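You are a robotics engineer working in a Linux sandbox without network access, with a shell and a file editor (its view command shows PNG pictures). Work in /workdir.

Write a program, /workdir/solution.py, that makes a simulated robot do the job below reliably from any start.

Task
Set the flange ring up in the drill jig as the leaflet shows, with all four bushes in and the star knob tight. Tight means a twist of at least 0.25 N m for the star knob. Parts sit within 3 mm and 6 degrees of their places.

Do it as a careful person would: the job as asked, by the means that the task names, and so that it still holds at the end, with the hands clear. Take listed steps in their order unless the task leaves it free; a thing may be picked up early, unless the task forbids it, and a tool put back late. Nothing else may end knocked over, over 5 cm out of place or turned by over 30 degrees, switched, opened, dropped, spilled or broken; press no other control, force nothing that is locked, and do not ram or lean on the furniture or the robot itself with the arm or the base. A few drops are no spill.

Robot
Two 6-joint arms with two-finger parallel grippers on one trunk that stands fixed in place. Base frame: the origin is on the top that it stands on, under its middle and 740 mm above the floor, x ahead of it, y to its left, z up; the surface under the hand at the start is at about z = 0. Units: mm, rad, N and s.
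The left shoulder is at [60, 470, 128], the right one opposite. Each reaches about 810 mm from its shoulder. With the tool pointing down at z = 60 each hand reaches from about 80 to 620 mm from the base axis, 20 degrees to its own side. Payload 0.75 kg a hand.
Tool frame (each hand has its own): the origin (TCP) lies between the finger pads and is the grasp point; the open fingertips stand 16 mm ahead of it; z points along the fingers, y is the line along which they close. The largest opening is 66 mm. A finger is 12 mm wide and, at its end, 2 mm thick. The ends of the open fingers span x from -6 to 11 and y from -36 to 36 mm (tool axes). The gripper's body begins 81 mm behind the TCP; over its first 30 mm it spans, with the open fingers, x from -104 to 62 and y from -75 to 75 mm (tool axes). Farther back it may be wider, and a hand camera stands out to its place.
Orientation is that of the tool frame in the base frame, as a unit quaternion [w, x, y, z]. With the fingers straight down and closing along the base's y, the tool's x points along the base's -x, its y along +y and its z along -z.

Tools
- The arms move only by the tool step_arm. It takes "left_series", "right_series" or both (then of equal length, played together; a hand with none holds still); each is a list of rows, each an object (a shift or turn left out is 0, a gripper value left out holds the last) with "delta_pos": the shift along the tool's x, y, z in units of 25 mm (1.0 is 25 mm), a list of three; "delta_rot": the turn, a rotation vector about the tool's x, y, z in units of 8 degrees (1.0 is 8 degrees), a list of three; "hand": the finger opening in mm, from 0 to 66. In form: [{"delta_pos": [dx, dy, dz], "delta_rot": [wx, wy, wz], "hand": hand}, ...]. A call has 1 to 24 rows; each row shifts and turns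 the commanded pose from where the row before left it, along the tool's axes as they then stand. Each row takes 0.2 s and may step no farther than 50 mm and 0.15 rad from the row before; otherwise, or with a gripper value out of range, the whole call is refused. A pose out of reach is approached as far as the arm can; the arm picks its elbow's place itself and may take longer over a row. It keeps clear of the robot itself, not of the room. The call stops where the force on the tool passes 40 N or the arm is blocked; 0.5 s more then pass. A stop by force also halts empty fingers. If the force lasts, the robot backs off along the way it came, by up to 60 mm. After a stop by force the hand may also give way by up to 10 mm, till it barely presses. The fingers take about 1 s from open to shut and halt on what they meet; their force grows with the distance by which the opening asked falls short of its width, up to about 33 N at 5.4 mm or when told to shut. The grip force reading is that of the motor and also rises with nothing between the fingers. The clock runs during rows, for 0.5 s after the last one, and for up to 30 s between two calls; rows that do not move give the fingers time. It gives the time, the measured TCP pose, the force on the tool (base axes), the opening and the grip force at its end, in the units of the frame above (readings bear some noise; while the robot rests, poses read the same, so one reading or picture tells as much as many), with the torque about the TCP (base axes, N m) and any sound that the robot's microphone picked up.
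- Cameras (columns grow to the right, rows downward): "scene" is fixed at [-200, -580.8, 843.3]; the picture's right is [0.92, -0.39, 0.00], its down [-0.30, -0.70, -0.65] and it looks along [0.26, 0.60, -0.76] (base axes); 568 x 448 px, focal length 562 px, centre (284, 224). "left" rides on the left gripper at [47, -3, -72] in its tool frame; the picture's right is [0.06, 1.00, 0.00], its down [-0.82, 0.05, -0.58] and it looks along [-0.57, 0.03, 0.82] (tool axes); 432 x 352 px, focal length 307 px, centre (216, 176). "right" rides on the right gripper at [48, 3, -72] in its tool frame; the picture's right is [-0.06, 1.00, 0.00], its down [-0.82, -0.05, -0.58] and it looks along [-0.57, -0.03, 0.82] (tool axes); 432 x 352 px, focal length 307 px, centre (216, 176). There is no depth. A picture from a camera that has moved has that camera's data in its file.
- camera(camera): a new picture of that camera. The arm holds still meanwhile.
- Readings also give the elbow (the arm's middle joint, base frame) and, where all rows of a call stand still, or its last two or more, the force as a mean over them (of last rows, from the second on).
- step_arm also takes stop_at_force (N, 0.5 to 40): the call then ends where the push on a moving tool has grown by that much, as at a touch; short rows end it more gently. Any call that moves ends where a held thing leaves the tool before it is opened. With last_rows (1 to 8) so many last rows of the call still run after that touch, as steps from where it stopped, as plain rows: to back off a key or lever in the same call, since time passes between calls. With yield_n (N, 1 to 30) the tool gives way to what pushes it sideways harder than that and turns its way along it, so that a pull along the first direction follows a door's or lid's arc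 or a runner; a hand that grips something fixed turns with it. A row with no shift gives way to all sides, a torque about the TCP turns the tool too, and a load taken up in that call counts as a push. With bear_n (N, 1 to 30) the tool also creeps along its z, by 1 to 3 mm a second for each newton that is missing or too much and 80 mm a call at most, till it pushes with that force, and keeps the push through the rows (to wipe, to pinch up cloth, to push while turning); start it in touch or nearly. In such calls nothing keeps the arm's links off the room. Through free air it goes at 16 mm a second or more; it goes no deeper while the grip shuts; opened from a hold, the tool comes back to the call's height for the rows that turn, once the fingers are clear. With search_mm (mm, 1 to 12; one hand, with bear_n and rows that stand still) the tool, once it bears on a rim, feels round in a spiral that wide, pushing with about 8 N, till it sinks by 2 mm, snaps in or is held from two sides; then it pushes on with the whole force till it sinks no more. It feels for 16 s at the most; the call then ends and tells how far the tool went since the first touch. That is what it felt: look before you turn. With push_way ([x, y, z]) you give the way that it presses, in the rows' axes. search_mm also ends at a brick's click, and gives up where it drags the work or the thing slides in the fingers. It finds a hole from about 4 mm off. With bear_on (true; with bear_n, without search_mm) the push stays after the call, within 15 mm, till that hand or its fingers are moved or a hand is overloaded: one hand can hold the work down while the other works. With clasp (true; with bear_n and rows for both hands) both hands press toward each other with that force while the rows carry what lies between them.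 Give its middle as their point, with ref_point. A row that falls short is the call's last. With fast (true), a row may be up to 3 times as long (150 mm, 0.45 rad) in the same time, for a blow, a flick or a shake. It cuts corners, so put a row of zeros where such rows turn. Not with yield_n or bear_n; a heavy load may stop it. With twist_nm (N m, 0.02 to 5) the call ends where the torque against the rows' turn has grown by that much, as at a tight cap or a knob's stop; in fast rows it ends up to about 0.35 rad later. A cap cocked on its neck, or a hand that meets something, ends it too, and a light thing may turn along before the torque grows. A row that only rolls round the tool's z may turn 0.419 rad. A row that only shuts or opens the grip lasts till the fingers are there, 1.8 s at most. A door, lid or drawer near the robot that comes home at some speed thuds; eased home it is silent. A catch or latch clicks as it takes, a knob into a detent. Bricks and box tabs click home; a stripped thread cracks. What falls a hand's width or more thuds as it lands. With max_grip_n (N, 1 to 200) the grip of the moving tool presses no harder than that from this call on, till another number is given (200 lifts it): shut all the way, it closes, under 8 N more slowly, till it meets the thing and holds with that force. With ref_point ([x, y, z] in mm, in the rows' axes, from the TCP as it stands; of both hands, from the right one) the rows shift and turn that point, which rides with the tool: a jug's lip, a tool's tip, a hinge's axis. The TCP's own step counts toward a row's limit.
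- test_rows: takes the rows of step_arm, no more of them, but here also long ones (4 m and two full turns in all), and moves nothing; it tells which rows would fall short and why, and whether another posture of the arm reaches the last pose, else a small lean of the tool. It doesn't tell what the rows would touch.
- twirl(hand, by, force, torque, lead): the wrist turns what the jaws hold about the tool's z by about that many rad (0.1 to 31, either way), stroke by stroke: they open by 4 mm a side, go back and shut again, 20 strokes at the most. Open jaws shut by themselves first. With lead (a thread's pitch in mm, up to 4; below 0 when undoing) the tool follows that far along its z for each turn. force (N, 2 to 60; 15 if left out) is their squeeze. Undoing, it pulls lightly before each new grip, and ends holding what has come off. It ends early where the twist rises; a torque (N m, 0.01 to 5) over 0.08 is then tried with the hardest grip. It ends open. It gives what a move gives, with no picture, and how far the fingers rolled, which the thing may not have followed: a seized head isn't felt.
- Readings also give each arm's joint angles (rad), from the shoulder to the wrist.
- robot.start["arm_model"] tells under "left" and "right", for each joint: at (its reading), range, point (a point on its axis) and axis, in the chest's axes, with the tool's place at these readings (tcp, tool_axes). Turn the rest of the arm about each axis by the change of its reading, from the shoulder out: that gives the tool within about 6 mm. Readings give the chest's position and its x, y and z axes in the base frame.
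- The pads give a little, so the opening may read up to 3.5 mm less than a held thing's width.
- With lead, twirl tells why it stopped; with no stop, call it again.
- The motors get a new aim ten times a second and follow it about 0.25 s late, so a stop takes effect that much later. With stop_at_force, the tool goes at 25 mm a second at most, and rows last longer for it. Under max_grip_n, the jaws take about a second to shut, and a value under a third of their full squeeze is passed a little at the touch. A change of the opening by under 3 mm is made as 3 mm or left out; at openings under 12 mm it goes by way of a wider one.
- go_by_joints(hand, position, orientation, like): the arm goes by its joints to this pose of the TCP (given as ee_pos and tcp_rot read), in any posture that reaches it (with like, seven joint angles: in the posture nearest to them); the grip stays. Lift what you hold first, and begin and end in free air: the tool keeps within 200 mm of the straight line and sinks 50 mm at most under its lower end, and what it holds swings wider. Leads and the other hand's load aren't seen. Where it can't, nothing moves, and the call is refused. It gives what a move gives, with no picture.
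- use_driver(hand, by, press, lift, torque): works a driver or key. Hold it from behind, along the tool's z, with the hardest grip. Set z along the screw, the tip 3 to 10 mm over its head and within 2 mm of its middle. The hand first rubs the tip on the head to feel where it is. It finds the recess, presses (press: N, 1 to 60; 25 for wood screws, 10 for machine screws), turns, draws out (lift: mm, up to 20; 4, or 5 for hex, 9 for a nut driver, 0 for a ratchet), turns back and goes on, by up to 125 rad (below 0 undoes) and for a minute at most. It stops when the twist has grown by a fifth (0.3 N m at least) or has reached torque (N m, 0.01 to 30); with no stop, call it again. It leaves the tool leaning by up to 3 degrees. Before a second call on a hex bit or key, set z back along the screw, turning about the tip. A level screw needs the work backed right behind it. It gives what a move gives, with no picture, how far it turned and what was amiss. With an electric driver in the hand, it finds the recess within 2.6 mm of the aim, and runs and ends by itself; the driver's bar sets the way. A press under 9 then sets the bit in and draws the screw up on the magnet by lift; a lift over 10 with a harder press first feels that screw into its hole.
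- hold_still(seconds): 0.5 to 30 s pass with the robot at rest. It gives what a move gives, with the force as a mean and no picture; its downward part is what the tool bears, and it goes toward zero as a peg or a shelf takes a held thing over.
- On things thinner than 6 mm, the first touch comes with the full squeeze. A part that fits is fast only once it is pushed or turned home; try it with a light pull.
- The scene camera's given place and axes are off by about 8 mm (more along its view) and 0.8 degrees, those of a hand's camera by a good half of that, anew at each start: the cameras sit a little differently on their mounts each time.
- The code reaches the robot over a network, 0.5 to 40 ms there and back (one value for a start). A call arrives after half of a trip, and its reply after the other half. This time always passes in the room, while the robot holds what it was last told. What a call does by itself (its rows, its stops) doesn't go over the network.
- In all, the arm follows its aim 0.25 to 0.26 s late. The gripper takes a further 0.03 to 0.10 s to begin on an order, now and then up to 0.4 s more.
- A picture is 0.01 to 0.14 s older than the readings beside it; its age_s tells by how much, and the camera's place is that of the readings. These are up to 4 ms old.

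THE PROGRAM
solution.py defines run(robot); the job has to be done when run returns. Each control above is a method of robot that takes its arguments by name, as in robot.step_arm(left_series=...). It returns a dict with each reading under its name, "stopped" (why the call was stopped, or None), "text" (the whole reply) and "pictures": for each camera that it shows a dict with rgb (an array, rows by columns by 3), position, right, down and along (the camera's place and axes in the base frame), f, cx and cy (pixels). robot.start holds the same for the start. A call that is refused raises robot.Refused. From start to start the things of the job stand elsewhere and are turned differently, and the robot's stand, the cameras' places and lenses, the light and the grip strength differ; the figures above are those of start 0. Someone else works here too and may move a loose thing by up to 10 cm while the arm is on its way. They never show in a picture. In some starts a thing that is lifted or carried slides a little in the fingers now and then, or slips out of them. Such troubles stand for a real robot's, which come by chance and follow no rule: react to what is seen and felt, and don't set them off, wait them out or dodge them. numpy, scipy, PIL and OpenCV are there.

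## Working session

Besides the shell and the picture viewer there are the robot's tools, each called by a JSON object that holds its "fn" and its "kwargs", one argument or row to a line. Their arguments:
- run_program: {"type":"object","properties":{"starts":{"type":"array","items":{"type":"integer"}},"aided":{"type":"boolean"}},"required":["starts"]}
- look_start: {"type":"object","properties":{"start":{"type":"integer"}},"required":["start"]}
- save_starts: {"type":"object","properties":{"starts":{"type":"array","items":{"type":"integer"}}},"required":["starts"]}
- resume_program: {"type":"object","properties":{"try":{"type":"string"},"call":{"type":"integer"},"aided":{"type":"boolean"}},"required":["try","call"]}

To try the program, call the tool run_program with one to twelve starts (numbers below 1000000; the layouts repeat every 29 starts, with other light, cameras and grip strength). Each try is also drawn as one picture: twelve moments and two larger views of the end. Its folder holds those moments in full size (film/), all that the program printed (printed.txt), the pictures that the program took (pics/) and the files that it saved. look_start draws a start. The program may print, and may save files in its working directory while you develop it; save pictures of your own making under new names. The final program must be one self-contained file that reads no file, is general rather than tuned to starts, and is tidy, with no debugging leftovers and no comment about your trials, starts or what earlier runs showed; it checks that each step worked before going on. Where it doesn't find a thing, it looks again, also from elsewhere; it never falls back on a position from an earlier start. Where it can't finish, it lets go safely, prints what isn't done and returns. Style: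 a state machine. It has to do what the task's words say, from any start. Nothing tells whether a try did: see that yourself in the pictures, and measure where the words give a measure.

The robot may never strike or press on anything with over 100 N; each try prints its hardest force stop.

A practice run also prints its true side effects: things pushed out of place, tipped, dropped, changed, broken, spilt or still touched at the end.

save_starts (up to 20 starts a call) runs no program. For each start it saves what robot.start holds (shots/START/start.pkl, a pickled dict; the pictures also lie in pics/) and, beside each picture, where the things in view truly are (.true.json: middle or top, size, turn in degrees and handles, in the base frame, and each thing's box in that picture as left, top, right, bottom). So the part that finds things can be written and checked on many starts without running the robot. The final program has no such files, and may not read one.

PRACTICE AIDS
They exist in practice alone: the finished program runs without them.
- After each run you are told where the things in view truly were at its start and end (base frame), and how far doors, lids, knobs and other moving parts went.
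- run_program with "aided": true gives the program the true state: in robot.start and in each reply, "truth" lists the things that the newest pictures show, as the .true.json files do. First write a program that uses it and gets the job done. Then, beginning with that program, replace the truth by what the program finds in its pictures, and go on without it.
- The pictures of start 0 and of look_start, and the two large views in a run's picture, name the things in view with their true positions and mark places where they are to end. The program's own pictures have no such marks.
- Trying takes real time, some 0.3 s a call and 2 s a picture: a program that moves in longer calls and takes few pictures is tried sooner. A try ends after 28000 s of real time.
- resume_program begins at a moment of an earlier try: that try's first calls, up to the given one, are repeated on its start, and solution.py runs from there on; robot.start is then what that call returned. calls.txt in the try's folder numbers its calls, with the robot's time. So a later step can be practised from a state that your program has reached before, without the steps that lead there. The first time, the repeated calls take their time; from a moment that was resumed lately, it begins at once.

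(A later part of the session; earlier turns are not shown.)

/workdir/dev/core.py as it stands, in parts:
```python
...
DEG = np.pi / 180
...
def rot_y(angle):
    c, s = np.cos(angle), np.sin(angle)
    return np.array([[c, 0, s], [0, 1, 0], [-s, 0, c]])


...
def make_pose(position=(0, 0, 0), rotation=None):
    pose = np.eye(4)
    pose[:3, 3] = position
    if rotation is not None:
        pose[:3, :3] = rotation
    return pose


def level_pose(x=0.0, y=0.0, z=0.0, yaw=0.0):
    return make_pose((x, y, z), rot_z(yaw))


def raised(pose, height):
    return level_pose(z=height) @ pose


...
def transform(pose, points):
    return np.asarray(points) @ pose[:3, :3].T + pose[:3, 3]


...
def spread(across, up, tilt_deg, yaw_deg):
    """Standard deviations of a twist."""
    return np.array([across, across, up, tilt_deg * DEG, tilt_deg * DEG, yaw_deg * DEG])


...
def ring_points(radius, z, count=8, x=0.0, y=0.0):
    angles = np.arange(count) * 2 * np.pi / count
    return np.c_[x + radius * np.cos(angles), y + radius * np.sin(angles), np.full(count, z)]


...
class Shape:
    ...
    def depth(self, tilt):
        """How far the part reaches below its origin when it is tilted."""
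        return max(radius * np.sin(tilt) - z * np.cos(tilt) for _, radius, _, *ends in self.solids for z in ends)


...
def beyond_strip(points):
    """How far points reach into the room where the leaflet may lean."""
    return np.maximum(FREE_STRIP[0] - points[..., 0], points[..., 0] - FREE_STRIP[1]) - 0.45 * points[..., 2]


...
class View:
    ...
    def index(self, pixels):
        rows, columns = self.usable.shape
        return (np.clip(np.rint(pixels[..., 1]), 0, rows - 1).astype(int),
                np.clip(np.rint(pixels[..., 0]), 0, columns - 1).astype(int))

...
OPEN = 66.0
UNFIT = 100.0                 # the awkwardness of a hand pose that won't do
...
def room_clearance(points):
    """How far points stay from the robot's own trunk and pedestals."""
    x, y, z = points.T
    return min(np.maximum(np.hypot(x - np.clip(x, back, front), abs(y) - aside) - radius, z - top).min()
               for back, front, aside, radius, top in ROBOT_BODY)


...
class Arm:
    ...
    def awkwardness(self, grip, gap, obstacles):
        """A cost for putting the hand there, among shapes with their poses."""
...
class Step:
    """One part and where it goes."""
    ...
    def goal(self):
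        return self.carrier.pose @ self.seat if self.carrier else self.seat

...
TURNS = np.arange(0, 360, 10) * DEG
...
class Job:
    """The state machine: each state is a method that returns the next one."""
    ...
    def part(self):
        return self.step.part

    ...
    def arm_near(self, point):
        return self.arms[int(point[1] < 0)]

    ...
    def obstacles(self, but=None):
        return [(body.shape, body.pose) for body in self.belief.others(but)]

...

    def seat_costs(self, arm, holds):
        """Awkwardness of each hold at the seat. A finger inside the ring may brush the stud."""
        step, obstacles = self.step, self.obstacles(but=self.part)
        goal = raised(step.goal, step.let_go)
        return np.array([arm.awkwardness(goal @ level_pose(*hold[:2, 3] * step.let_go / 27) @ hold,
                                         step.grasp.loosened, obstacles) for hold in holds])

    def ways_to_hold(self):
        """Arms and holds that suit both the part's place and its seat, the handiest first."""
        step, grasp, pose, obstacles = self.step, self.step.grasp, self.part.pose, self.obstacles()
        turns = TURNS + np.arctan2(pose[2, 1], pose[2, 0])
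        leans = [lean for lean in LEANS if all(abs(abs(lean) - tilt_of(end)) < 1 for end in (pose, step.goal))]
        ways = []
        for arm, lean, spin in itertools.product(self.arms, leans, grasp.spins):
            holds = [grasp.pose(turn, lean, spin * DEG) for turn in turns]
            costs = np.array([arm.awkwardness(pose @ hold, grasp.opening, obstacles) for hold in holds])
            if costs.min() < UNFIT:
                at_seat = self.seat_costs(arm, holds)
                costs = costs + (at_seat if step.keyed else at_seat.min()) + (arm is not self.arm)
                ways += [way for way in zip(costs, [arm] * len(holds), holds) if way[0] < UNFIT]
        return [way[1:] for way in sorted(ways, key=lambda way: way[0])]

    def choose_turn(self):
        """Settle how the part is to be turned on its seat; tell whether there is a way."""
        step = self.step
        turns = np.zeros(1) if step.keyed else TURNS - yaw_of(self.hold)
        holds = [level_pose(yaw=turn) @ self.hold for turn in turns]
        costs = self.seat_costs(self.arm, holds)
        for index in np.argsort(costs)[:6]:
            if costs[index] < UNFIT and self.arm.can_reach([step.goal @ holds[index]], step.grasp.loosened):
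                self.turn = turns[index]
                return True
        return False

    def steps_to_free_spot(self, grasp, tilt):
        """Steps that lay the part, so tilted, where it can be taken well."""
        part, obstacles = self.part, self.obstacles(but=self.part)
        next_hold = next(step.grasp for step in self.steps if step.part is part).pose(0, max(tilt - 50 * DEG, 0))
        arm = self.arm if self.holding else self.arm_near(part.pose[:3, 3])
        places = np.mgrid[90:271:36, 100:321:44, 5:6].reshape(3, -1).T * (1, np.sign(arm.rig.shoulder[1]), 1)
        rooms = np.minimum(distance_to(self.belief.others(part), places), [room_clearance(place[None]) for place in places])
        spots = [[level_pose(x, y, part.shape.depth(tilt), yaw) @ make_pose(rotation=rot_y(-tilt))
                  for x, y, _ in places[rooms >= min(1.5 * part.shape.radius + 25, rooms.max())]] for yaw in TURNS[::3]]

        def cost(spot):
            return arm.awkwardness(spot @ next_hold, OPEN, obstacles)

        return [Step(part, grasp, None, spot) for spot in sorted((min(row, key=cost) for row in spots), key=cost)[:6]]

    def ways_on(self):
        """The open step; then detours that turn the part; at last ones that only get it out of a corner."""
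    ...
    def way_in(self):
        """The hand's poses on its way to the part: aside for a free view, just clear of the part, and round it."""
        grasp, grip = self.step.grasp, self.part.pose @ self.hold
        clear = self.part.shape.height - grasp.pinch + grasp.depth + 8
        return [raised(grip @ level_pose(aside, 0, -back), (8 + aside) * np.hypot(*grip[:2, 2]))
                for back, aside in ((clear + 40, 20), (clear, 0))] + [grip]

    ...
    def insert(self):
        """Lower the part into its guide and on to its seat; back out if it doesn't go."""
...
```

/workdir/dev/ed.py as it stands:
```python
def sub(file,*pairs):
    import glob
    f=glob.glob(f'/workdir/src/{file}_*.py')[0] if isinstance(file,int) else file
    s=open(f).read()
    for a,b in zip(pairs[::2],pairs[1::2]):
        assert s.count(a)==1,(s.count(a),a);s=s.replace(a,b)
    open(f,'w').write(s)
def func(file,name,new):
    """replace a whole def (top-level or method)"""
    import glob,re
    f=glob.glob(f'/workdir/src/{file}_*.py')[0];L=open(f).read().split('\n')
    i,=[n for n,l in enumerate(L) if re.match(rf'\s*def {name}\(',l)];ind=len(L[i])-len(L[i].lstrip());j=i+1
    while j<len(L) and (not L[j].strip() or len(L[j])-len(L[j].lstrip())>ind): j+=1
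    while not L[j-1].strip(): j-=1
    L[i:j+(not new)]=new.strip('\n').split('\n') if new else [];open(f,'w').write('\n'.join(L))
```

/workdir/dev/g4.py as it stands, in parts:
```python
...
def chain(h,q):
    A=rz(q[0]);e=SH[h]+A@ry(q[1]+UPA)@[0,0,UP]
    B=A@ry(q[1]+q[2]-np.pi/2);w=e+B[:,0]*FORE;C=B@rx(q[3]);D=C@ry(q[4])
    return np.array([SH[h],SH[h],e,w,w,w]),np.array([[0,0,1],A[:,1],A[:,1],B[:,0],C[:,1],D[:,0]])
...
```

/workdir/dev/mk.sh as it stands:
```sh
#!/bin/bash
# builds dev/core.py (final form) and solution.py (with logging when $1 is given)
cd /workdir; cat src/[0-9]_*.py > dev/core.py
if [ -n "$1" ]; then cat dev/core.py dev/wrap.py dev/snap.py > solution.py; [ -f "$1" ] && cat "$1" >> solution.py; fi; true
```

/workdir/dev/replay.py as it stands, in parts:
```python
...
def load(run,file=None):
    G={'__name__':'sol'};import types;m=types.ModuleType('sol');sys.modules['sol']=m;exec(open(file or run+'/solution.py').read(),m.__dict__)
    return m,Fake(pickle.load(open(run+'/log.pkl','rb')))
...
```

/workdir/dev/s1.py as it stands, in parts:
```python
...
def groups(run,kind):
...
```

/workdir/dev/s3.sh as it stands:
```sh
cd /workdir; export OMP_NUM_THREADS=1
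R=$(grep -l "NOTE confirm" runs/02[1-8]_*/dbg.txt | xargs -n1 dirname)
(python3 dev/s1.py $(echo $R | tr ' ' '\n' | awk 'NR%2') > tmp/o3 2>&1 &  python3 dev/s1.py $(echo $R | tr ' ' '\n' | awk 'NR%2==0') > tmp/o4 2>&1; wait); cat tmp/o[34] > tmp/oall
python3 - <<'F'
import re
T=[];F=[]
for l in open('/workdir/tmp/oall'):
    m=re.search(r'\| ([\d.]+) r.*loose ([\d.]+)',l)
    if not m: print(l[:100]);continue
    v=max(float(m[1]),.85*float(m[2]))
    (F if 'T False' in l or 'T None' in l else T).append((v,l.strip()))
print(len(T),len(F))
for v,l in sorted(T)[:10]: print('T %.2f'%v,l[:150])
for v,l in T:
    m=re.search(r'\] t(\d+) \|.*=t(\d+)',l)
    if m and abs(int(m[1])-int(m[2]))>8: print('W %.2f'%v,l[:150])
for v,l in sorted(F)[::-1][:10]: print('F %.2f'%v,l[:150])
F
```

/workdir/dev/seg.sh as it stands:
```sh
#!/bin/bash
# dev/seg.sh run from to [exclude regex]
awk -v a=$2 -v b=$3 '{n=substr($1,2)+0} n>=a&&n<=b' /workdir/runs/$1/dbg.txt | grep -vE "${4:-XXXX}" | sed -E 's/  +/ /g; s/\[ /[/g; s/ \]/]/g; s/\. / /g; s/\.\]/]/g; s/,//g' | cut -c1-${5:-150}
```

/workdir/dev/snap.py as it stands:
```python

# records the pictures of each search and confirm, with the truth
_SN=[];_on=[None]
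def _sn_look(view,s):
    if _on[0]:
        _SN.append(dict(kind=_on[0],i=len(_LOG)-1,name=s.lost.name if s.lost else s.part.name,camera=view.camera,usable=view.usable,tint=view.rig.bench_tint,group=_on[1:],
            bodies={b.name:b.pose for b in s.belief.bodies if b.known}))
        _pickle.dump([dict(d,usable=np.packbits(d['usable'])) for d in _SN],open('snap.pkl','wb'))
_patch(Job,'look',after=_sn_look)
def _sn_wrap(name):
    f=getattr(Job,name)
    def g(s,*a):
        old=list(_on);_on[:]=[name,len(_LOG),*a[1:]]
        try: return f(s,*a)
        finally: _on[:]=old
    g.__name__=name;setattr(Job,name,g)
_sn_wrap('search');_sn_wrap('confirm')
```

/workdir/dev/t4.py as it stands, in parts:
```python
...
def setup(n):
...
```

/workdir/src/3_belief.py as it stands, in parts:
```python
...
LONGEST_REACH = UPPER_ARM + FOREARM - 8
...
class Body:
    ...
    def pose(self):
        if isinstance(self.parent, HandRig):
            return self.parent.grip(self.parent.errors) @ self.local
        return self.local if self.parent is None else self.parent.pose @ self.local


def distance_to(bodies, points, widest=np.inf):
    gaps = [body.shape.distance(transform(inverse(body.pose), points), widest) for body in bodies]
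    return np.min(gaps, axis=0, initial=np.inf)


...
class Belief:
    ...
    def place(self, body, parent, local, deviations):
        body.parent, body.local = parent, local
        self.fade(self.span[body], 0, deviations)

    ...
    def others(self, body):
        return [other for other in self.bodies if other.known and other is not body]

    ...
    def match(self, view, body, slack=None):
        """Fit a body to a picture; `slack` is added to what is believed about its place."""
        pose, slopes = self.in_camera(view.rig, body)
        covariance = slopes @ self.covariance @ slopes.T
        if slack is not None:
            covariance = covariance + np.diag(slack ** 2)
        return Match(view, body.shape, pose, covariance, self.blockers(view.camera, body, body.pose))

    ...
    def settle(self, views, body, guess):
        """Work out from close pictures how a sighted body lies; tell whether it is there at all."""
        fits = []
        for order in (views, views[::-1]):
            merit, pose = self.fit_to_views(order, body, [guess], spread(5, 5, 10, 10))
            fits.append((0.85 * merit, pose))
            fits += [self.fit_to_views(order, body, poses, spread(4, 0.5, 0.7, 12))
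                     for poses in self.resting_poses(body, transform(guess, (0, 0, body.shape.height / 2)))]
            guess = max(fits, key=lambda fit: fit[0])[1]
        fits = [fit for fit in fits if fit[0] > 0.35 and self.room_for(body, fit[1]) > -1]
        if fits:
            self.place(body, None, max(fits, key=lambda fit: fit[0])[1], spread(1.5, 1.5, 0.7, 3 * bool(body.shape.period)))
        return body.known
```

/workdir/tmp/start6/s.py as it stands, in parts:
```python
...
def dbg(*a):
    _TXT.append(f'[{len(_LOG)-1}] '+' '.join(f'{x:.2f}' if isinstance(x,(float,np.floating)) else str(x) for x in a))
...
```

View /workdir/tmp/a.png

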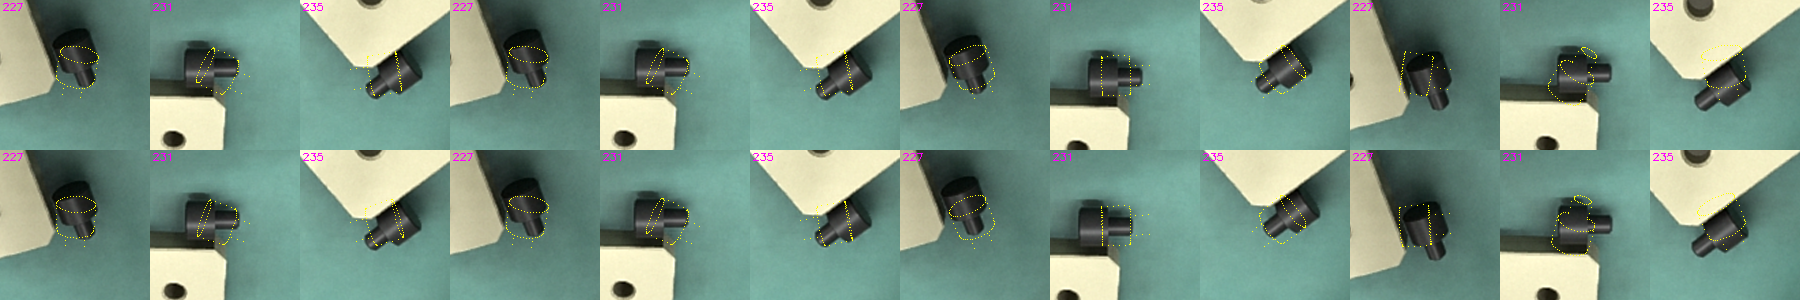

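```bash
cd /workdir; export OMP_NUM_THREADS=1; python3 - <<'E'
import sys;sys.path.insert(0,'dev')
from ed import *
sub(3,'for order in (views, views[::-1]):','for order, across in ((views, 4), (views[::-1], 1.5)):','poses, spread(4, 0.5, 0.7, 12))','poses, spread(across, 0.5, 0.7, 12))')
E
dev/mk.sh; bash dev/s3.sh | cut -c1-150 | awk 'NR<6||NR>11&&NR<19'; dev/seg.sh 028_start1043 525 580 '  [mM] (jig|rest|flange|cent|bush plate|drill bush 1)' 150
```

```text
140 61
T 0.37 2021 198 button 3 1 True T [312 -73  11] t180 | 0.36 r5 =t179 [312 -71 11] t179 h101 | alt 0.33 t1 | loose 0.44 t3 2s
T 0.40 1035 471 l bush 3 3 True T [217 123   9] t90 | 0.40 r1 =t90 [218 128  9] t90 h119 | alt 0.24 t124 | loose 0.40 t94 5s
T 0.43 1035 297 sh plate 3 True T [141  56  74] t16 | 0.20 r9 =t17 [142 48 78] t3 h167 | alt 0.15 t1 | loose 0.51 t17 4s
T 0.44 1045 364 l bush 1 3 True T [284  93  25] t90 | 0.44 r3 =t90 [280 94 26] t90 h180 | alt 0.21 t40 | loose 0.44 t90 5s
W 0.61 11 515 t collar 3 True T [226 -93   6] t180 | 0.61 r5 =t1 [219 -95  7] t1 h44 | alt 0.24 t56 | loose 0.61 t2 4s
F 0.67 1071 245 button 3 3 False T False | 0.67 r-3 False [102 -61 17] t1 h58 | alt 0.30 t40 | loose 0.62 t5 4s
F 0.47 2017 292 ing boss 3 True T False | 0.47 r8 =t127 [287 -30 24] t127 h15 | alt 0.19 t91 | loose 0.44 t125 4s
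F 0.34 2005 75 button 1 3 False T False | 0.20 r4 False [166 245 39] t179 h-131 | alt 0.19 t90 | loose 0.40 t17 6s
F 0.32 2005 90 button 1 3 False T False | 0.24 r2 False [169 248 33] t69 h-159 | alt 0.23 t70 | loose 0.38 t9 4s
F 0.32 2005 162 button 1 3 False T False | 0.32 r8 False [ 160 -192  58] t40 h-167 | alt 0.31 t70 | loose 0.29 t56 5s
F 0.32 1043 400 l bush 2 3 False T False | 0.32 r-2 False [151 -58 79] t40 h139 | alt 0.31 t0 | loose 0.23 t92 13s
[525] NOTE confirm True drill bush 2 [279 142 23] 84 [278 142 26] 90
[525] == plan | drill bush 2 left t 918.00 tries 2
[527] RETRY drill bush 2 approach
[527] plan left approach lean -90 roll 100 -65 tilt 90 NOTE detour 
[527] == approach | drill bush 2 left t 918.00 tries 3
[528] mv [269 134 81] miss [2.5 1 0.9] [-0.2 -0 0.2] F [0.0 -0.6 2.0] gap 66.00
[529] m drill bush 2 True s 0.99 q 0.55 sh 1.00 c 0.90 [-0.5 0.1 -0.5] [0.1 -0.8 -0]
[529] M drill bush 2 True s 0.98 q 0.57 sh 1.00 c 0.88 [-0.3 0.1 -0.3] [0.2 -2.1 -0]
[530] mv [283 147 42] miss [0.5 0.7 0.2] [-0.1 -0 -0.3] F [-0.1 -1.2 1.1] gap 29.90
[531] m drill bush 2 True s 0.92 q 0.56 sh 1.00 c 0.88 [0.2 -0.1 -0.1] [0.3 -0.3 0]
[531] M drill bush 2 True s 0.93 q 0.56 sh 1.00 c 0.93 [0.7 -0.1 0.1] [0.7 -1 0]
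[531] == pick | drill bush 2 left t 929.70 tries 3
[532] mv [283 147 22] miss [-2.6 -1.5 0.6] [0 -0.2 -0.3] F [0.7 0.4 1.4] gap 29.90
[533] mv [283 147 23] miss [0 0.3 -0.4] [0.2 0.1 0] F [-1.5 1.4 -0.2] gap 29.90
[534] fingers 0 16.70 24.00
[535] mv [283 147 62] miss [-0.8 -1 0.8] [-0.1 0.2 -0.2] F [0.5 -0.4 -1.9] gap 16.70
[535] == carry | drill bush 2 left t 936.20 tries 3
[536] m drill bush 2 True s 0.76 q 0.43 sh 0.89 c 0.65 [1.8 -0.1 1] [0.1 0.5 -0]
[536] M drill bush 2 True s 0.77 q 0.57 sh 0.86 c 0.66 [2.2 -0.2 1.2] [0.5 1.9 -0]
[536] M drill bush 2 True s 0.76 q 0.50 sh 0.89 c 0.69 [1.9 -0.1 0.8] [0.5 -3.9 -0]
[540] mv [84 185 27] miss [0.4 1.7 -0.9] [0.2 -0.1 0.1] F [0.4 0.0 1.4] gap 16.70
[540] == align | drill bush 2 left t 949.80 tries 3
[541] m drill bush 2 True s 0.83 q 0.57 sh 0.89 c 0.44 [-0.1 -0 0.1] [0 0.5 -0]
[541] M drill bush 2 True s 0.87 q 0.57 sh 0.86 c 0.44 [0.1 -0 0.1] [-0 1.1 -0]
[541] M drill bush 2 True s 0.81 q 0.55 sh 0.86 c 0.44 [0 -0 0.1] [-0 1.6 -0]
[542] mv [84 185 19] miss [-0.4 0.3 -0.9] [0.1 0 -0.1] F [-0.3 -1.4 0.6] gap 16.70
[543] m drill bush 2 True s 0.83 q 0.58 sh 0.89 c 0.44 [-0.1 -0 -0] [-0 0.2 0]
[543] M drill bush 2 True s 0.83 q 0.57 sh 0.89 c 0.45 [-0.1 -0 -0] [-0.1 0.6 0]
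[543] M drill bush 2 True s 0.83 q 0.52 sh 0.89 c 0.46 [-0 -0 -0] [0.2 1.2 -0]
[544] mv [84 185 11] miss [-0.1 -0 0.1] [0.3 -0.1 0] F [-0.4 0.0 1.9] gap 16.70
[545] m drill bush 2 True s 0.83 q 0.60 sh 0.89 c 0.40 [-0 -0 -0] [-0 0.1 0]
[545] M drill bush 2 True s 0.85 q 0.59 sh 0.86 c 0.41 [0 -0 -0] [-0 0.5 -0]
[545] M drill bush 2 True s 0.79 q 0.51 sh 0.86 c 0.41 [0.2 -0.1 0] [0.3 1.5 -0]
[545] == insert | drill bush 2 left t 952.60 tries 3
[546] mv [84 185 6] miss [0.1 0.2 0.2] [0.1 -0 0.1] F [-0.4 1.3 7.7] gap 16.70
[546] == release | drill bush 2 left t 954.10 tries 3
[548] fingers 26 25.70 0.10
[549] mv [84 185 52] miss [0.5 -0.9 -1] [0.1 -0.2 -0.1] F [1.4 -0.3 -2.3] gap 25.70
[549] == verify | drill bush 2 left t 958.10 tries 3
[550] m drill bush 2 True s 0.89 q 0.70 sh 1.00 c 1.00 [-0.6 -0.3 -0.3] [-0.5 -1.9 0]
[550] == plan | drill bush 2 left t 958.10 tries 3
[552] RETRY drill bush 2 approach
[552] plan left approach lean -90 roll -64 -65 tilt 88 NOTE detour 
[552] == approach | drill bush 2 left t 958.10 tries 4
[553] mv [103 196 65] miss [0.5 -1.6 -1.1] [-0 0.2 -0.4] F [-0.3 0.3 1.2] gap 65.80
[554] m drill bush 2 True s 0.84 q 0.67 sh 1.00 c 0.99 [0 0.3 -0.1] [-0.1 -0.5 0]
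[554] M drill bush 2 True s 0.84 q 0.67 sh 1.00 c 0.99 [0.2 0.3 0] [-0.2 -1.3 0]
[555] mv [85 185 25] miss [-0.5 -1.3 0.6] [0 -0 -0.2] F [0.1 -0.5 1.4] gap 29.70
[556] m drill bush 2 True s 0.88 q 0.67 sh 1.00 c 0.99 [0 -0 0] [-0.1 -0.3 0]
[556] M drill bush 2 True s 0.87 q 0.67 sh 1.00 c 0.99 [0.1 -0 0.1] [-0.2 -0.6 0]
[556] == pick | drill bush 2 left t 965.60 tries 4
[557] mv [84 184 6] miss [0.1 1 0.3] [-0.1 -0.1 0.4] F [-0.1 1.2 1.3] gap 29.70
[558] fingers 0 16.70 23.60
[559] mv [84 186 45] miss [-0.6 -0.9 0.5] [-0.2 0.2 -0.2] F [-0.2 -0.1 -2.4] gap 16.70
[559] == carry | drill bush 2 left t 970.80 tries 4
[560] m drill bush 2 True s 0.87 q 0.46 sh 0.86 c 0.40 [0.6 -1.1 0.2] [-0.1 -0.1 0]
[560] M drill bush 2 True s 0.96 q 0.60 sh 0.89 c 0.44 [2.1 -1.1 1.5] [-0.4 2.9 0]
[560] M drill bush 2 True s 0.81 q 0.37 sh 0.89 c 0.40 [1.1 -0.8 0.4] [-2 -0.6 0]
[562] mv [86 185 27] miss [-0.8 0.1 0.3] [0.1 -0 0.2] F [-0.3 -0.3 1.3] gap 16.70
[562] == align | drill bush 2 left t 975.50 tries 4
[563] m drill bush 2 True s 1.00 q 0.60 sh 0.89 c 0.40 [-0.2 0 -0.2] [0.1 0.7 -0]
[563] M drill bush 2 True s 0.90 q 0.60 sh 0.89 c 0.39 [-1 0 -0.7] [0.2 2 -0]
[563] M drill bush 2 True s 0.90 q 0.56 sh 0.89 c 0.42 [-1.1 0.1 -0.9] [0.3 2.9 -0]
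[564] mv [86 185 19] miss [0.2 1 0.4] [-0 -0.4 -0.1] F [-0.2 -1.2 1.7] gap 16.70
[565] m drill bush 2 True s 1.00 q 0.58 sh 0.89 c 0.43 [-0.2 0 -0.1] [0 0.4 -0]
[565] M drill bush 2 True s 0.90 q 0.58 sh 0.89 c 0.44 [-0.8 0 -0.6] [0.1 1.5 -0]
[565] M drill bush 2 True s 0.90 q 0.54 sh 0.89 c 0.44 [-0.9 0 -0.7] [0.1 2.3 -0]
[566] mv [85 185 11] miss [-0.5 0.5 -0.2] [-0.2 0.2 -0.2] F [0.2 -0.1 1.6] gap 16.70
[567] m drill bush 2 True s 1.00 q 0.58 sh 0.89 c 0.41 [-0.1 -0 -0.1] [0 0.3 -0]
[567] M drill bush 2 True s 0.90 q 0.58 sh 0.89 c 0.44 [-0.6 -0 -0.5] [0 1.3 -0]
[567] M drill bush 2 True s 0.90 q 0.54 sh 0.91 c 0.43 [-0.7 -0 -0.6] [0.3 2.2 -0]
[568] mv [85 185 11] miss [1 -0 -0.7] [-0.1 -0.1 0.3] F [-0.2 -0.7 1.2] gap 16.70
[569] mv [85 185 10] miss [-0.5 0.2 -0.4] [0.1 0.2 -0] F [0.3 -0.1 0.8] gap 16.70
[569] == insert | drill bush 2 left t 980.80 tries 4
[570] mv [85 185 6] miss [1.2 1.2 -0.1] [0.1 0 0.1] F [0.0 -0.1 2.9] gap 16.70
[570] == release | drill bush 2 left t 982.10 tries 4
[572] fingers 26 25.70 0.10
[573] mv [87 187 51] miss [0.4 0.6 1.2] [0.2 -0.1 -0.1] F [-0.1 -0.7 -2.7] gap 25.70
[573] == verify | drill bush 2 left t 986.10 tries 4
[574] m drill bush 2 True s 0.94 q 0.63 sh 1.00 c 1.00 [0.4 0.7 -1.7] [-0.2 1.8 0]
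[574] == plan | drill bush 2 left t 986.10 tries 4
[576] RETRY drill bush 2 approach
[576] plan left approach lean -90 roll -65 -65 tilt 92 NOTE detour 
[576] == approach | drill bush 2 left t 986.10 tries 5
[577] mv [101 194 65] miss [0 1.8 -0.6] [0.3 -0.1 0.3] F [-0.6 0.1 0.7] gap 65.80
[578] m drill bush 2 True s 1.00 q 0.62 sh 1.00 c 1.00 [0.3 0.4 0] [-0.1 0.4 0]
[578] M drill bush 2 True s 1.00 q 0.63 sh 1.00 c 1.00 [0.9 0.4 0.3] [-0.2 1.4 0]
[579] mv [85 184 23] miss [0.3 -1.6 0.3] [-0.1 0.2 -0.2] F [-0.2 0.1 1.9] gap 29.70
[580] m drill bush 2 True s 0.91 q 0.60 sh 1.00 c 1.00 [-0.3 0.1 -0.2] [-0 0.3 -0]
[580] M drill bush 2 True s 0.90 q 0.60 sh 1.00 c 1.00 [-0.4 0.1 -0.3] [-0 0.7 0]
[580] == pick | drill bush 2 left t 993.70 tries 5
```

```bash
cd /workdir; export OMP_NUM_THREADS=1; cat dev/w1.py; grep -E "found|unreach" runs/028_start1043/dbg.txt | head -20 | cut -c1-160; grep -E "plan (l|r)" runs/028_start1043/dbg.txt | sed -n '14,40p' | cut -c1-100
```

```text
# planner on a recorded confirm: w1.py run idx
from s1 import *
run='runs/'+sys.argv[1]
for job,body,views,(pose,),_ in groups(run,'confirm'):
    if views[-1].i==int(sys.argv[2]): break
print(job.belief.settle(views,body,pose),show(body.pose,body.shape))
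job.step=next(s for s in job.steps if s.part is body);job.arm=job.arms[1]
for job.step in job.ways_on():
    W=job.ways_to_hold();n=0
    for arm,job.hold in W[:30]: n+=arm.awkwardness(job.way_in()[0],OPEN,job.obstacles())<UNFIT
    print(job.step.seat[:3,3],job.step.grasp.width,len(W),n)
g=job.step.grasp;turns=TURNS+np.arctan2(body.pose[2,1],body.pose[2,0]);R=[]
for lean,spin,turn in itertools.product(LEANS,g.spins,turns):
    grip=body.pose@g.pose(turn,lean,spin*DEG)
    if tilt_of(grip@POINTING_DOWN)<.8:
        P=transform(grip,hand_points(g.opening));d=-.04*hand_points(g.opening)[:,2]
        R.append((*min([((b.shape.distance(transform(inverse(b.pose),P))-d).min(),b.name) for b in job.belief.others(None)]+[((P[:,2]-d).min(),'bench')]),lean/DEG,spin))
print(sorted(R)[-5:])
[8] found jig base [150. -70.] 90
[8] found bush plate [ 41. 184.] 122
[8] found star knob [163. 222.] 15
[8] found thrust collar [263.  32.] 0
[16] found flange ring [  15. -277.] 0
[16] found button stand [ 301. -197.] 74
[16] found centring boss [ 136. -208.] 0
[32] found bush stand [256. 202.] 99
[359] found centring boss [ 212. -264.] 0
[425]   plan left approach lean 0 roll -1 -45 tilt 0  
[458]   plan left approach lean 0 roll 3 33 tilt 0  
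[482]   plan left approach lean 10 roll -1 134 tilt 0  
[527]   plan left approach lean -90 roll 100 -65 tilt 90 NOTE detour 
[552]   plan left approach lean -90 roll -64 -65 tilt 88 NOTE detour 
[576]   plan left approach lean -90 roll -65 -65 tilt 92 NOTE detour 
[599]   plan left approach lean -90 roll -65 -65 tilt 88 NOTE detour 
[623]   plan left approach lean -90 roll -65 -65 tilt 88 NOTE detour 
[647]   plan left approach lean -90 roll -65 -65 tilt 88 NOTE detour 
[671]   plan left approach lean -90 roll -65 -65 tilt 88 NOTE detour 
[697]   plan left approach lean -90 roll -65 -65 tilt 89 NOTE detour 
[721]   plan left approach lean -90 roll -65 -65 tilt 88 NOTE detour 
[745]   plan left approach lean -90 roll -64 -65 tilt 88 NOTE detour 
[767]   plan left approach lean -90 roll -65 -65 tilt 88 NOTE detour 
[791]   plan left approach lean -90 roll -65 -65 tilt 88 NOTE detour 
[814]   plan left approach lean -90 roll -65 -65 tilt 89 NOTE detour 
[837]   plan left approach lean -90 roll -65 -65 tilt 88 NOTE detour 
[859]   plan left give_up lean -90 roll -65 -65 tilt 89 NOTE detour 
[861]   plan left approach lean 10 roll 2 -152 tilt 0  
[891]   plan left approach lean 0 roll 0 -53 tilt 0  
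[936]   plan right approach lean 50 roll 15 -55 tilt 89  
[962]   plan right approach lean 0 roll -4 11 tilt 0  
[990]   plan left approach lean -10 roll 2 0 tilt 0  
```

```bash
cd /workdir; export OMP_NUM_THREADS=1; cat > dev/x6.py <<'E'
import glob,re,pickle,numpy as np
n=0;ns=0
for d in sorted(glob.glob('runs/0*_start*')):
    try: T=open(d+'/dbg.txt').read().split('\n')
    except: continue
    if int(d[5:8])<10: continue
    ev=[];st=None;L=None;drop=-99
    for l in T:
        m=re.match(r'\[(\d+)\] == (\w+) \| (.*?) (left|right)',l)
        if m:
            st=m
            if m[2]=='pick': pk=int(m[1])
        if 'DROP' in l: drop=int(l[1:l.index(']')])
        if 'left the tool' in l:
            i=int(l[1:l.index(']')]);L=L or pickle.load(open(d+'/log.pkl','rb'))
            if any('hand' in r for j in (i-1,i) for r in L[j][1].get(st[4]+'_series',[]) if r.get('hand',0)>0): continue
            p=np.array(L[i][2][st[4]+'_ee_pos']);q=np.array(L[pk+1][2][st[4]+'_ee_pos'])
            ev.append(f"{st[3].split()[1]}{st[3][-1] if st[3][-1].isdigit() else ''}/{st[2]} up{p[2]-q[2]:.0f} d{np.linalg.norm((p-q)[:2]):.0f}")
    n+=1
    if ev: ns+=1;print(d[5:],'; '.join(ev))
print(n,ns)
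E
python3 dev/x6.py
```

```text
010_start24 plate/pick up37 d1
017_start1051 knob/tighten up82 d343; knob/tighten up72 d346; knob/tighten up73 d344
018_start2009 bush1/pick up38 d2
018_start2015 ring/pick up40 d2; ring/pick up39 d2
018_start6 ring/pick up43 d7
026_start11 plate/pick up41 d2
026_start21 ring/pick up42 d3; bush1/pick up39 d1
027_start1031 bush1/pick up15 d3
027_start1071 button3/carry up110 d3
028_start2001 ring/pick up41 d7
028_start2007 boss/pick up42 d4
73 11
```

```bash
cd /workdir; export OMP_NUM_THREADS=1; cat dev/t5.py; cat dev/mk3.sh; sed -n 1,60p dev/mock.py
```

```text
# planner coverage for fallen pegs: t5.py layout count [wall]
import sys;sys.path.insert(0,'dev')
from t4 import *
n=int(sys.argv[1]);rng=np.random.default_rng(n);C=Counter();t0=time.time()
for k in range(int(sys.argv[2])):
    j=setup(n);i=rng.choice([0,1,2,6,7,8,9])
    for s in j.steps[:i]: s.part.parent,s.part.local,s.done=s.carrier,s.seat,True
    j.step=j.steps[i];p=j.part;j.arm=j.arms[0];t=rng.choice([90,90,70,180])*DEG
    while True:
        xy=rng.uniform((-20,-350),(350,350));P=level_pose(*xy,p.shape.depth(t),rng.uniform(0,6.3))@make_pose(rotation=rot_y(t))
        pts=transform(P,np.vstack([ring_points(r,z,12) for _,r,_,*e in p.shape.solids for z in e]))
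        room=min(j.belief.room_at(pts,p).min(),room_clearance(pts))
        if 0<room<(2 if len(sys.argv)>3 else 999): break
    p.parent,p.local=None,P;res='none'
    for j.step in j.ways_on():
        for arm,j.hold in j.ways_to_hold()[:30]:
            if arm.awkwardness(j.way_in()[0],OPEN,j.obstacles())<UNFIT: res='direct' if j.step.carrier else 'anyhow' if j.step.grasp.play>4 else 'detour';break
        if res!='none': break
    C[res]+=1
    if res=='none':
        o=min(j.belief.others(p),key=lambda o:o.shape.distance(transform(inverse(o.pose),pts)).min())
        print(p.name,xy.round(),round(t/DEG),'h',round(np.arctan2(P[1,2],P[0,2])/DEG),'room',round(room),o.name,round(o.shape.distance(transform(inverse(o.pose),pts)).min()))
print(C,time.time()-t0,j.jig.pose[:2,3])
#!/bin/bash
cd /workdir; export OMP_NUM_THREADS=1; for a in "$@"; do python3 dev/mock.py $a 2>&1 | tr '\n' ' '; echo;  grep -E "confirm|plan |skipp|Error" tmp/dbg.txt | grep -v "==" | grep -v "lean 0 .*tilt 0" | grep -v confirm | sed -E 's/  +/ /g; s/NOTE //; s/plan //; s/approach //' | cut -c1-75 | paste - - | head -14; done
# smoke test: python3 dev/mock.py LAYOUT [START-for-drop-seed]; kinematic robot, oracle vision
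import sys,os,pickle,types;sys.path.insert(0,'/workdir/dev');os.chdir('/workdir')
import t4
n=int(sys.argv[1]);os.environ['START']=sys.argv[2] if len(sys.argv)>2 else '0'
m=types.ModuleType('sol');sys.modules['sol']=m;exec(compile(open('solution.py').read(),'/workdir/solution.py','exec'),m.__dict__)
from core import *
truth={b.name:b.local for b in t4.setup(n).loose};J=[];rng=np.random.default_rng(int(os.environ['START']))
class R:
    class Refused(Exception): pass
    start=pickle.load(open(f'shots/{n}/start.pkl','rb'))
    def __init__(s): s.r={k:v for k,v in s.start.items() if k!='pictures'};s.r['text']='';s.aim={d:read_tool(s.start,d) for d in('left','right')};s.turn=0;s.shut=False
    def put(s,d,stop=None):
        arm=J[0].arms[d=='right'];q=joint_angles(arm.rig.shoulder,s.aim[d]);sag,fr=arm.softness(q);q=q+sag-arm.more_sag;q=np.clip(arm.rig.joints,q-fr,q+fr)
        T=tool_pose(arm.rig.shoulder,q);x,y,z,w=Rotation.from_matrix(T[:3,:3]).as_quat()
        s.r=dict(s.r,stopped=stop);s.r[d+'_ee_pos']=list(T[:3,3]);s.r[d+'_tcp_rot']=[w,x,y,z];s.r[d+'_torque']=[0,0,s.shut*.7*max(s.turn-34,0)];return s.r
    def step_arm(s,twist_nm=None,**k):
        (d,rows),=k.items();d=d[:-7];assert len(rows)<=24;s.r=dict(s.r);s.r['time_s']+=.2*len(rows)+.5;t0=max(s.turn,34)
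        for r in rows:
            assert np.linalg.norm(r['delta_pos'])<=2 and np.linalg.norm(r['delta_rot'])*8*DEG<=.15
            s.aim[d]=s.aim[d]@from_twist(np.r_[np.array(r['delta_pos'])*25,np.array(r['delta_rot'])*8*DEG])
            if 'hand' in r:
                assert 0<=r['hand']<=66;j=J[0];s.shut=r['hand']<j.step.grasp.width-5
                s.r[d+'_finger_gap']=r['hand']*(not s.shut) or (0 if j.part.parent is j.arm.rig else j.step.grasp.width-1)
                if s.shut and j.part.parent is j.arm.rig:
                    t=rng.choice(j.part.shape.tilts);g=j.arm.grip
                    while True:
                        p=g[:2,3]+rng.normal(0,60,2)
                        if m.distance_to(j.belief.others(j.part),np.array([[*p,5]]))[0]>j.part.shape.radius+3 and np.hypot(*p)>60: break
                    fallen[j.part]=level_pose(*p,j.part.shape.depth(t),rng.uniform(0,6.3))@make_pose(rotation=rot_y(t))
            if s.shut and J[0].step.done: s.turn+=r['delta_rot'][2]*8*DEG
            if twist_nm and s.turn>t0+.4: return s.put(d,'torque grew')
        return s.put(d)
    def go_by_joints(s,hand,position,orientation,like):
        s.aim[hand]=read_tool({'x_ee_pos':position,'x_tcp_rot':orientation},'x');return s.put(hand)
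    def test_rows(s,**k): assert len(list(k.values())[0])<=24;return {'text':'every row is in reach'}
    def camera(s,camera): return {'pictures':{camera:s.start['pictures'][camera]}}
fallen={}
init=m.Job.__init__
def i2(s,r): init(s,r);J.append(s)
m.Job.__init__=i2
def track(s,v,b,*slacks):
    if b in fallen and isinstance(b.parent,m.HandRig) and J[0].holding: fallen.pop(b,None)
    if b in fallen:
        if np.linalg.norm((b.pose-fallen[b])[:3,3])>3: return False
    return True
def detect(s,v,b):
    if b in fallen or truth[b.name] is None: return False
    s.place(b,None,truth[b.name],spread(1,1,1,1));return True
m.Belief.track=track;m.Belief.detect=detect;m.Belief.sightings=lambda s,v,b:[types.SimpleNamespace(merit=.6,pose=inverse(v.camera)@fallen[b])]
def settle(s,v,b,p): s.place(b,None,fallen[b],spread(1,1,1,1));return True
m.Belief.settle=settle;m.Belief.absorb=lambda *a:0
def match(s,v,b,slack=None):
    ok=track(s,v,b);return types.SimpleNamespace(convincing=ok,share=1,support=ok*1.,quality=1)
m.Belief.match=match
_=lambda s,v,b,slack=None:types.SimpleNamespace(convincing=True,share=1,support=1,quality=1)
os.chdir('/workdir/tmp');r=R();m.run(r);print('time',round(r.r['time_s']))
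```

```bash
cd /workdir; export OMP_NUM_THREADS=1; cat > dev/t6.py <<'E'
# planner chains for pegs fallen near their stands: t6.py count layouts...
import sys;sys.path.insert(0,'dev')
from t4 import *
C=Counter();t0=time.time()
for n in map(int,sys.argv[2:]):
  rng=np.random.default_rng(n)
  for k in range(int(sys.argv[1])):
    j=setup(n);i=[0,1,2,6,7,8,9][k%7]
    for s in j.steps[:i]: s.part.parent,s.part.local,s.done=s.carrier,s.seat,True
    j.step=j.steps[i];p=j.part;j.arm=j.arms[0];t=rng.choice([90,90,90,70,180])*DEG;home=p.pose[:2,3]
    while True:
        xy=home+rng.normal(0,45,2);P=level_pose(*xy,p.shape.depth(t),rng.uniform(0,6.3))@make_pose(rotation=rot_y(t))
        pts=transform(P,np.vstack([ring_points(r,z,12) for _,r,_,*e in p.shape.solids for z in e]))
        if 0<min(distance_to(j.belief.others(p),pts).min(),room_clearance(pts),-beyond_strip(pts).max()): break
    p.parent,p.local=None,P;chain=[]
    for _ in range(4):
        res='none';j.step=j.steps[i]
        for j.step in j.ways_on():
            for j.arm,j.hold in j.ways_to_hold()[:30]:
                if j.arm.awkwardness(j.way_in()[0],OPEN,j.obstacles())<UNFIT: res='direct' if j.step.carrier else 'anyhow' if j.step.grasp.play>4 else 'detour';break
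            if res!='none': break
        chain.append(res)
        if res in('none','direct'): break
        p.local=j.step.seat;j.tries[p]+=1
    C[' '.join(chain)]+=1
    if res!='direct': print(n,p.name,xy.round(),round(t/DEG),'h',round(np.arctan2(P[1,2],P[0,2])/DEG),chain,p.pose[:2,3].round(),j.steps[i].goal[:2,3].round())
print(C,time.time()-t0)
E
dev/mk.sh; (timeout 550 python3 dev/t6.py 7 $(seq 0 2 28) > tmp/o1 & timeout 550 python3 dev/t6.py 7 $(seq 1 2 28) > tmp/o2; wait); cat tmp/o1 tmp/o2
```

```text
Traceback (most recent call last):
  File "/workdir/dev/t6.py", line 10, in <module>
    j.step=j.steps[i];p=j.part;j.arm=j.arms[0];t=rng.choice([90,90,90,70,180])*DEG;home=p.pose[:2,3]
                                                                                        ^^^^^^
  File "/workdir/dev/core.py", line 799, in pose
    return self.local if self.parent is None else self.parent.pose @ self.local
                                                  ~~~~~~~~~~~~~~~~~^~~~~~~~~~~~
ValueError: matmul: Input operand 0 does not have enough dimensions (has 0, gufunc core with signature (n?,k),(k,m?)->(n?,m?) requires 1)
Traceback (most recent call last):
  File "/workdir/dev/t6.py", line 10, in <module>
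    j.step=j.steps[i];p=j.part;j.arm=j.arms[0];t=rng.choice([90,90,90,70,180])*DEG;home=p.pose[:2,3]
                                                                                        ^^^^^^
  File "/workdir/dev/core.py", line 799, in pose
    return self.local if self.parent is None else self.parent.pose @ self.local
                                                  ~~~~~~~~~~~~~~~~~^~~~~~~~~~~~
ValueError: matmul: Input operand 0 does not have enough dimensions (has 0, gufunc core with signature (n?,k),(k,m?)->(n?,m?) requires 1)
```

```bash
cd /workdir; cat dev/t4.py | head -30; python3 - <<'E'
import glob,re,pickle
D={}
for d in sorted(glob.glob('runs/0*_start*/dbg.txt')):
    n=int(d.split('start')[1].split('/')[0])%29
    F={}
    for m in re.finditer(r'found ([a-z ]+) \[ *(-?\d+)\. +(-?\d+)\.\] (-?\d+)',open(d).read()): F.setdefault(m[1],tuple(map(int,m.groups()[1:])))
    if len(F)==8: D[n]=F
print(sorted(D));pickle.dump(D,open('tmp/layouts.pkl','wb'))
E
```

```text
import sys,pickle,json,glob,time;sys.path.insert(0,'dev')
from core import *
def setup(n):
    class R: start=pickle.load(open(f'shots/{n}/start.pkl','rb'))
    T=[]
    for f in glob.glob(f'shots/{n}/pics/*.true.json'):
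        d=json.load(open(f));d=d['things'] if isinstance(d,dict) else d
        T+=[t for t in d if not any(u['name']==t['name'] and u['centre']==t['centre'] for u in T)]
    j=Job(R)
    for b in j.loose:
        t=[t for t in T if t['name']==b.name]
        if not t: continue
        t=t[0];b.local=level_pose(*t['centre'][:2],0,t['yaw']*DEG)@level_pose({'jig base':-13,'bush plate':-16}.get(b.name,0))
    return j
if __name__=='__main__':
  for n in map(int,sys.argv[1:]):
    j=setup(n);o=[];t0=time.time()
    for s in j.steps:
        j.step=s
        if s.part.known:
            w=j.ways_to_hold()
            if not w: o.append('NONE')
            else:
                arm,h=w[0];j.arm=arm
                c=arm.awkwardness(s.part.pose@h,s.grasp.opening,j.obstacles());c2=j.seat_costs(arm,[h] if s.keyed else [level_pose(yaw=t)@h for t in TURNS]).min()
                lean=np.arcsin(h[2,0])/DEG
                o.append(f"{arm.side[0]}{c:.0f}+{c2:.0f}"+(f"/{lean:.0f}" if abs(lean)>1 else ''))
        else: o.append('?')
        s.part.parent,s.part.local=s.carrier,s.seat
    print(n,*o,'sweep',round(j.knob_stroke()[1]/DEG),round(time.time()-t0),flush=True)
[0, 1, 2, 3, 4, 5, 6, 7, 8, 9, 10, 11, 12, 13, 14, 15, 16, 17, 18, 19, 20, 21, 22, 23, 24, 25, 26, 27, 28]
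```

```bash
cd /workdir; export OMP_NUM_THREADS=1; python3 - <<'E'
import sys;sys.path.insert(0,'dev')
from ed import *
s=open('dev/t4.py').read();a=s.index('    T=[]');b=s.index('    return j')
s=s[:a]+"    j=Job(R);F=pickle.load(open('/workdir/tmp/layouts.pkl','rb'))[n]\n    for b in j.loose: x,y,w=F[b.name];b.local=level_pose(x,y,0,w*DEG)\n"+s[b:]
open('dev/t4.py','w').write(s)
E
(timeout 550 python3 dev/t6.py 7 $(seq 0 2 28) > tmp/o1 & timeout 550 python3 dev/t6.py 7 $(seq 1 2 28) > tmp/o2; wait); cat tmp/o1 tmp/o2
```

```text
4 drill bush 2 [273.  95.] 90 h 80 ['anyhow', 'detour', 'detour', 'detour'] [ 90. 232.] [125. -91.]
6 drill bush 2 [245. 142.] 90 h 159 ['detour', 'detour', 'detour', 'detour'] [ 90. 232.] [123. -90.]
14 drill bush 2 [302. 198.] 90 h -55 ['detour', 'detour', 'detour', 'detour'] [ 90. 232.] [116. -91.]
16 rest button 3 [ 97. 220.] 90 h -121 ['detour', 'detour', 'detour', 'detour'] [162. 320.] [135. -80.]
22 drill bush 2 [244. 164.] 90 h -99 ['anyhow', 'detour', 'detour', 'detour'] [ 90. 232.] [117. -90.]
28 drill bush 2 [226. 188.] 180 h 171 ['anyhow', 'detour', 'detour', 'detour'] [ 90. 232.] [122. -98.]
Counter({'detour direct': 43, 'direct': 38, 'anyhow direct': 12, 'anyhow detour direct': 6, 'anyhow detour detour detour': 3, 'detour detour detour detour': 3}) 229.85714602470398
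5 rest button 3 [ 61. 212.] 90 h 142 ['detour', 'detour', 'detour', 'detour'] [198. 188.] [119.  16.]
9 drill bush 2 [223. 100.] 180 h 32 ['detour', 'detour', 'detour', 'detour'] [ 90. 232.] [105. -82.]
11 rest button 3 [ 52. 207.] 180 h -160 ['detour', 'detour', 'detour', 'detour'] [270. 276.] [127.  22.]
15 rest button 1 [133. 238.] 180 h -167 ['anyhow', 'anyhow', 'anyhow', 'anyhow'] [270. 100.] [195.  64.]
15 drill bush 3 [-24. -59.] 90 h -80 ['none'] [-24. -59.] [125.  94.]
17 drill bush 2 [240. 167.] 90 h 85 ['anyhow', 'detour', 'detour', 'detour'] [ 90. 232.] [121. -86.]
21 drill bush 2 [242.  96.] 180 h 100 ['detour', 'detour', 'detour', 'detour'] [ 90. 232.] [121. -95.]
27 drill bush 2 [262. 201.] 90 h -35 ['detour', 'detour', 'detour', 'detour'] [ 90. 232.] [112. -89.]
Counter({'direct': 49, 'detour direct': 35, 'detour detour detour detour': 5, 'anyhow direct': 3, 'anyhow detour direct': 3, 'anyhow anyhow anyhow anyhow': 1, 'none': 1, 'anyhow detour detour detour': 1}) 195.87018871307373
```

```bash
cd /workdir; export OMP_NUM_THREADS=1; python3 - <<'E'
import sys;sys.path.insert(0,'dev')
from ed import *
func(5,'steps_to_free_spot','''
    def free_places(self):
        """Places on the bench, within reach of the arm that would carry the part, where there is room for it."""
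        part = self.part
        arm = self.arm if self.holding else self.arm_near(part.pose[:3, 3])
        places = np.mgrid[20:301:40, -320:321:40, 5:6].reshape(3, -1).T
        places = places[np.linalg.norm((places - arm.rig.shoulder)[:, :2], axis=1) < LONGEST_REACH - 35]
        rooms = np.minimum(distance_to(self.belief.others(part), places), [room_clearance(place[None]) for place in places])
        return places[rooms >= min(1.5 * part.shape.radius + 15, rooms.max()), :2]

    def steps_to_free_spot(self, grasp, tilt):
        """Steps that lay the part, so tilted, where an arm can take it well and go on to its seat."""
        part, obstacles, places = self.part, self.obstacles(but=self.part), self.free_places()
        final = next(step for step in self.steps if step.part is part)
        holds = [final.grasp.pose(turn, max(tilt - 50 * DEG, 0)) for turn in TURNS]
        at_seat = [min(self.seat_costs(final, arm, holds).min(), UNFIT / 2) for arm in self.arms]

        def cost(spot):
            unmoved = abs(transform(spot, part.shape.core).mean(0) - transform(part.pose, part.shape.core).mean(0)).max() < 8
            return UNFIT * unmoved + min(arm.awkwardness(spot @ holds[0], OPEN, obstacles) + more
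                                         for arm, more in zip(self.arms, at_seat))

        spots = [min((level_pose(x, y, part.shape.depth(tilt), yaw) @ make_pose(rotation=rot_y(-tilt)) for x, y in places), key=cost)
                 for yaw in TURNS[::3]]
        return [Step(part, grasp, None, spot) for spot in sorted(spots, key=cost)[:6]]
''')
sub(5,'''    def seat_costs(self, arm, holds):''','''    def seat_costs(self, step, arm, holds):''','''        step, obstacles = self.step, self.obstacles(but=self.part)
        goal = raised(step.goal, step.let_go)
''','''        goal, obstacles = raised(step.goal, step.let_go), self.obstacles(but=self.part)
''','at_seat = self.seat_costs(arm, holds)','at_seat = self.seat_costs(step, arm, holds)','costs = self.seat_costs(self.arm, holds)','costs = self.seat_costs(step, self.arm, holds)',
'''            unmoved = abs(transform(spot, part.shape.core).mean(0) - transform(part.pose, part.shape.core).mean(0)).max() < 8
''','''            unmoved = np.linalg.norm((spot - part.pose)[:2, 3]) < 10
''')
sub('/workdir/dev/t4.py','j.seat_costs(arm,','j.seat_costs(s,arm,')
E
dev/mk.sh; (timeout 570 python3 dev/t6.py 7 $(seq 0 2 28) > tmp/o1 & timeout 570 python3 dev/t6.py 7 $(seq 1 2 28) > tmp/o2; wait); cat tmp/o1 tmp/o2
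```

```text
Counter({'detour direct': 45, 'direct': 38, 'anyhow direct': 14, 'anyhow detour direct': 8}) 286.1134877204895
15 drill bush 3 [-24. -59.] 90 h -80 ['none'] [-24. -59.] [125.  94.]
Counter({'direct': 49, 'detour direct': 39, 'anyhow direct': 4, 'anyhow detour direct': 3, 'anyhow anyhow detour direct': 1, 'detour detour direct': 1, 'none': 1}) 197.77259993553162
```

```bash
cd /workdir; export OMP_NUM_THREADS=1; cat > dev/x7.py <<'E'
# things that truly moved while not being handled
import glob,re,pickle,numpy as np
for d in sorted(glob.glob('runs/0*_start*')):
    if int(d[5:8])<10: continue
    try: T=open(d+'/dbg.txt').read();L=pickle.load(open(d+'/log.pkl','rb'))
    except: continue
    S=[(int(m[1]),m[2],m[3]) for m in re.finditer(r'\[(\d+)\] == (\w+) \| (.*?) (?:left|right|None)',T)]
    first={}
    for i,s,p in S:
        if s=='pick': first.setdefault(p,i)
    last={};ev=[]
    for i,(n,k,r) in enumerate(L):
        if isinstance(r,str): continue
        for t in r.get('truth') or []:
            nm=t['name']
            if nm in('rest button','drill bush','leaflet') or i>=first.get(nm,1e9) or 'centre' not in t: continue
            c=np.array(t['centre'])
            if nm in last and np.linalg.norm(c-last[nm][0])>15:
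                st=[s for s in S if s[0]<i][-1];ev.append(f"{nm} {np.linalg.norm(c-last[nm][0]):.0f}mm [{last[nm][1]}-{i}] {st[1]} {st[2]}")
            last[nm]=(c,i)
    if ev: print(d[5:],'; '.join(ev))
E
python3 dev/x7.py | cut -c1-200
```

```text
010_start15 centring boss 62mm [107-108] approach centring boss
010_start24 flange ring 52mm [137-138] approach flange ring; flange ring 47mm [139-140] approach flange ring
017_start1051 jig base 27mm [688-689] tighten star knob; jig base 21mm [703-704] tighten star knob
017_start15 bush plate 91mm [174-175] approach bush plate
018_start2 thrust collar 56mm [324-325] approach thrust collar
018_start4 centring boss 43mm [121-122] approach centring boss
026_start18 centring boss 64mm [119-120] approach centring boss
026_start19 bush plate 24mm [181-182] approach bush plate; bush plate 65mm [183-184] approach bush plate
027_start1043 bush plate 54mm [290-291] approach bush plate
028_start1043 centring boss 91mm [82-83] approach rest button 1
028_start2001 star knob 16mm [389-390] pick rest button 3
028_start2005 centring boss 87mm [173-174] approach rest button 1
```

```bash
cd /workdir; cat runs/02[6-8]*/dbg.txt | grep -E "M jig base" | awk '{k=($5=="True")?"T":"F"; b=int($11*10)/10; c[k" "b]++} END{for(x in c) print x,c[x]}' | sort | paste - - - - - -; grep -E "M jig base False" runs/02[6-8]*/dbg.txt | awk '$11>0.4' | cut -c1-140 | head
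```

```text
F 0.1 543	F 0.2 2	F 0.3 1	F 0.4 3	F 0.5 2	T 0.1 402
T 0.2 803	T 0.3 500	T 0.4 299	T 0.5 123	T 0.6 101	T 0.7 103
T 0.8 81	T 0.9 77	T 1 53			
runs/027_start1031/dbg.txt:[257]     M jig base False s 0.75 q 0.50 sh 0.42 c 0.34 [-0.1 -0.7 -0.3] [-0. -0.  0.]
runs/027_start1031/dbg.txt:[265]     M jig base False s 0.77 q 0.49 sh 0.56 c 0.31 [ 0.1  0.5 -0.1] [ 0.1 -0.1 -0.1]
runs/027_start1031/dbg.txt:[269]     M jig base False s 0.61 q 0.38 sh 0.41 c 0.32 [-0.1 -0.8 -0.6] [ 0. -0. -0.]
runs/027_start1035/dbg.txt:[297]     M jig base False s 0.72 q 0.48 sh 0.43 c 0.32 [-0.6 -0.   0.3] [-0.   0.  -0.1]
runs/027_start1035/dbg.txt:[301]     M jig base False s 0.71 q 0.50 sh 0.56 c 0.28 [-0.3 -0.1 -0.6] [ 0.  -0.   0.1]
```

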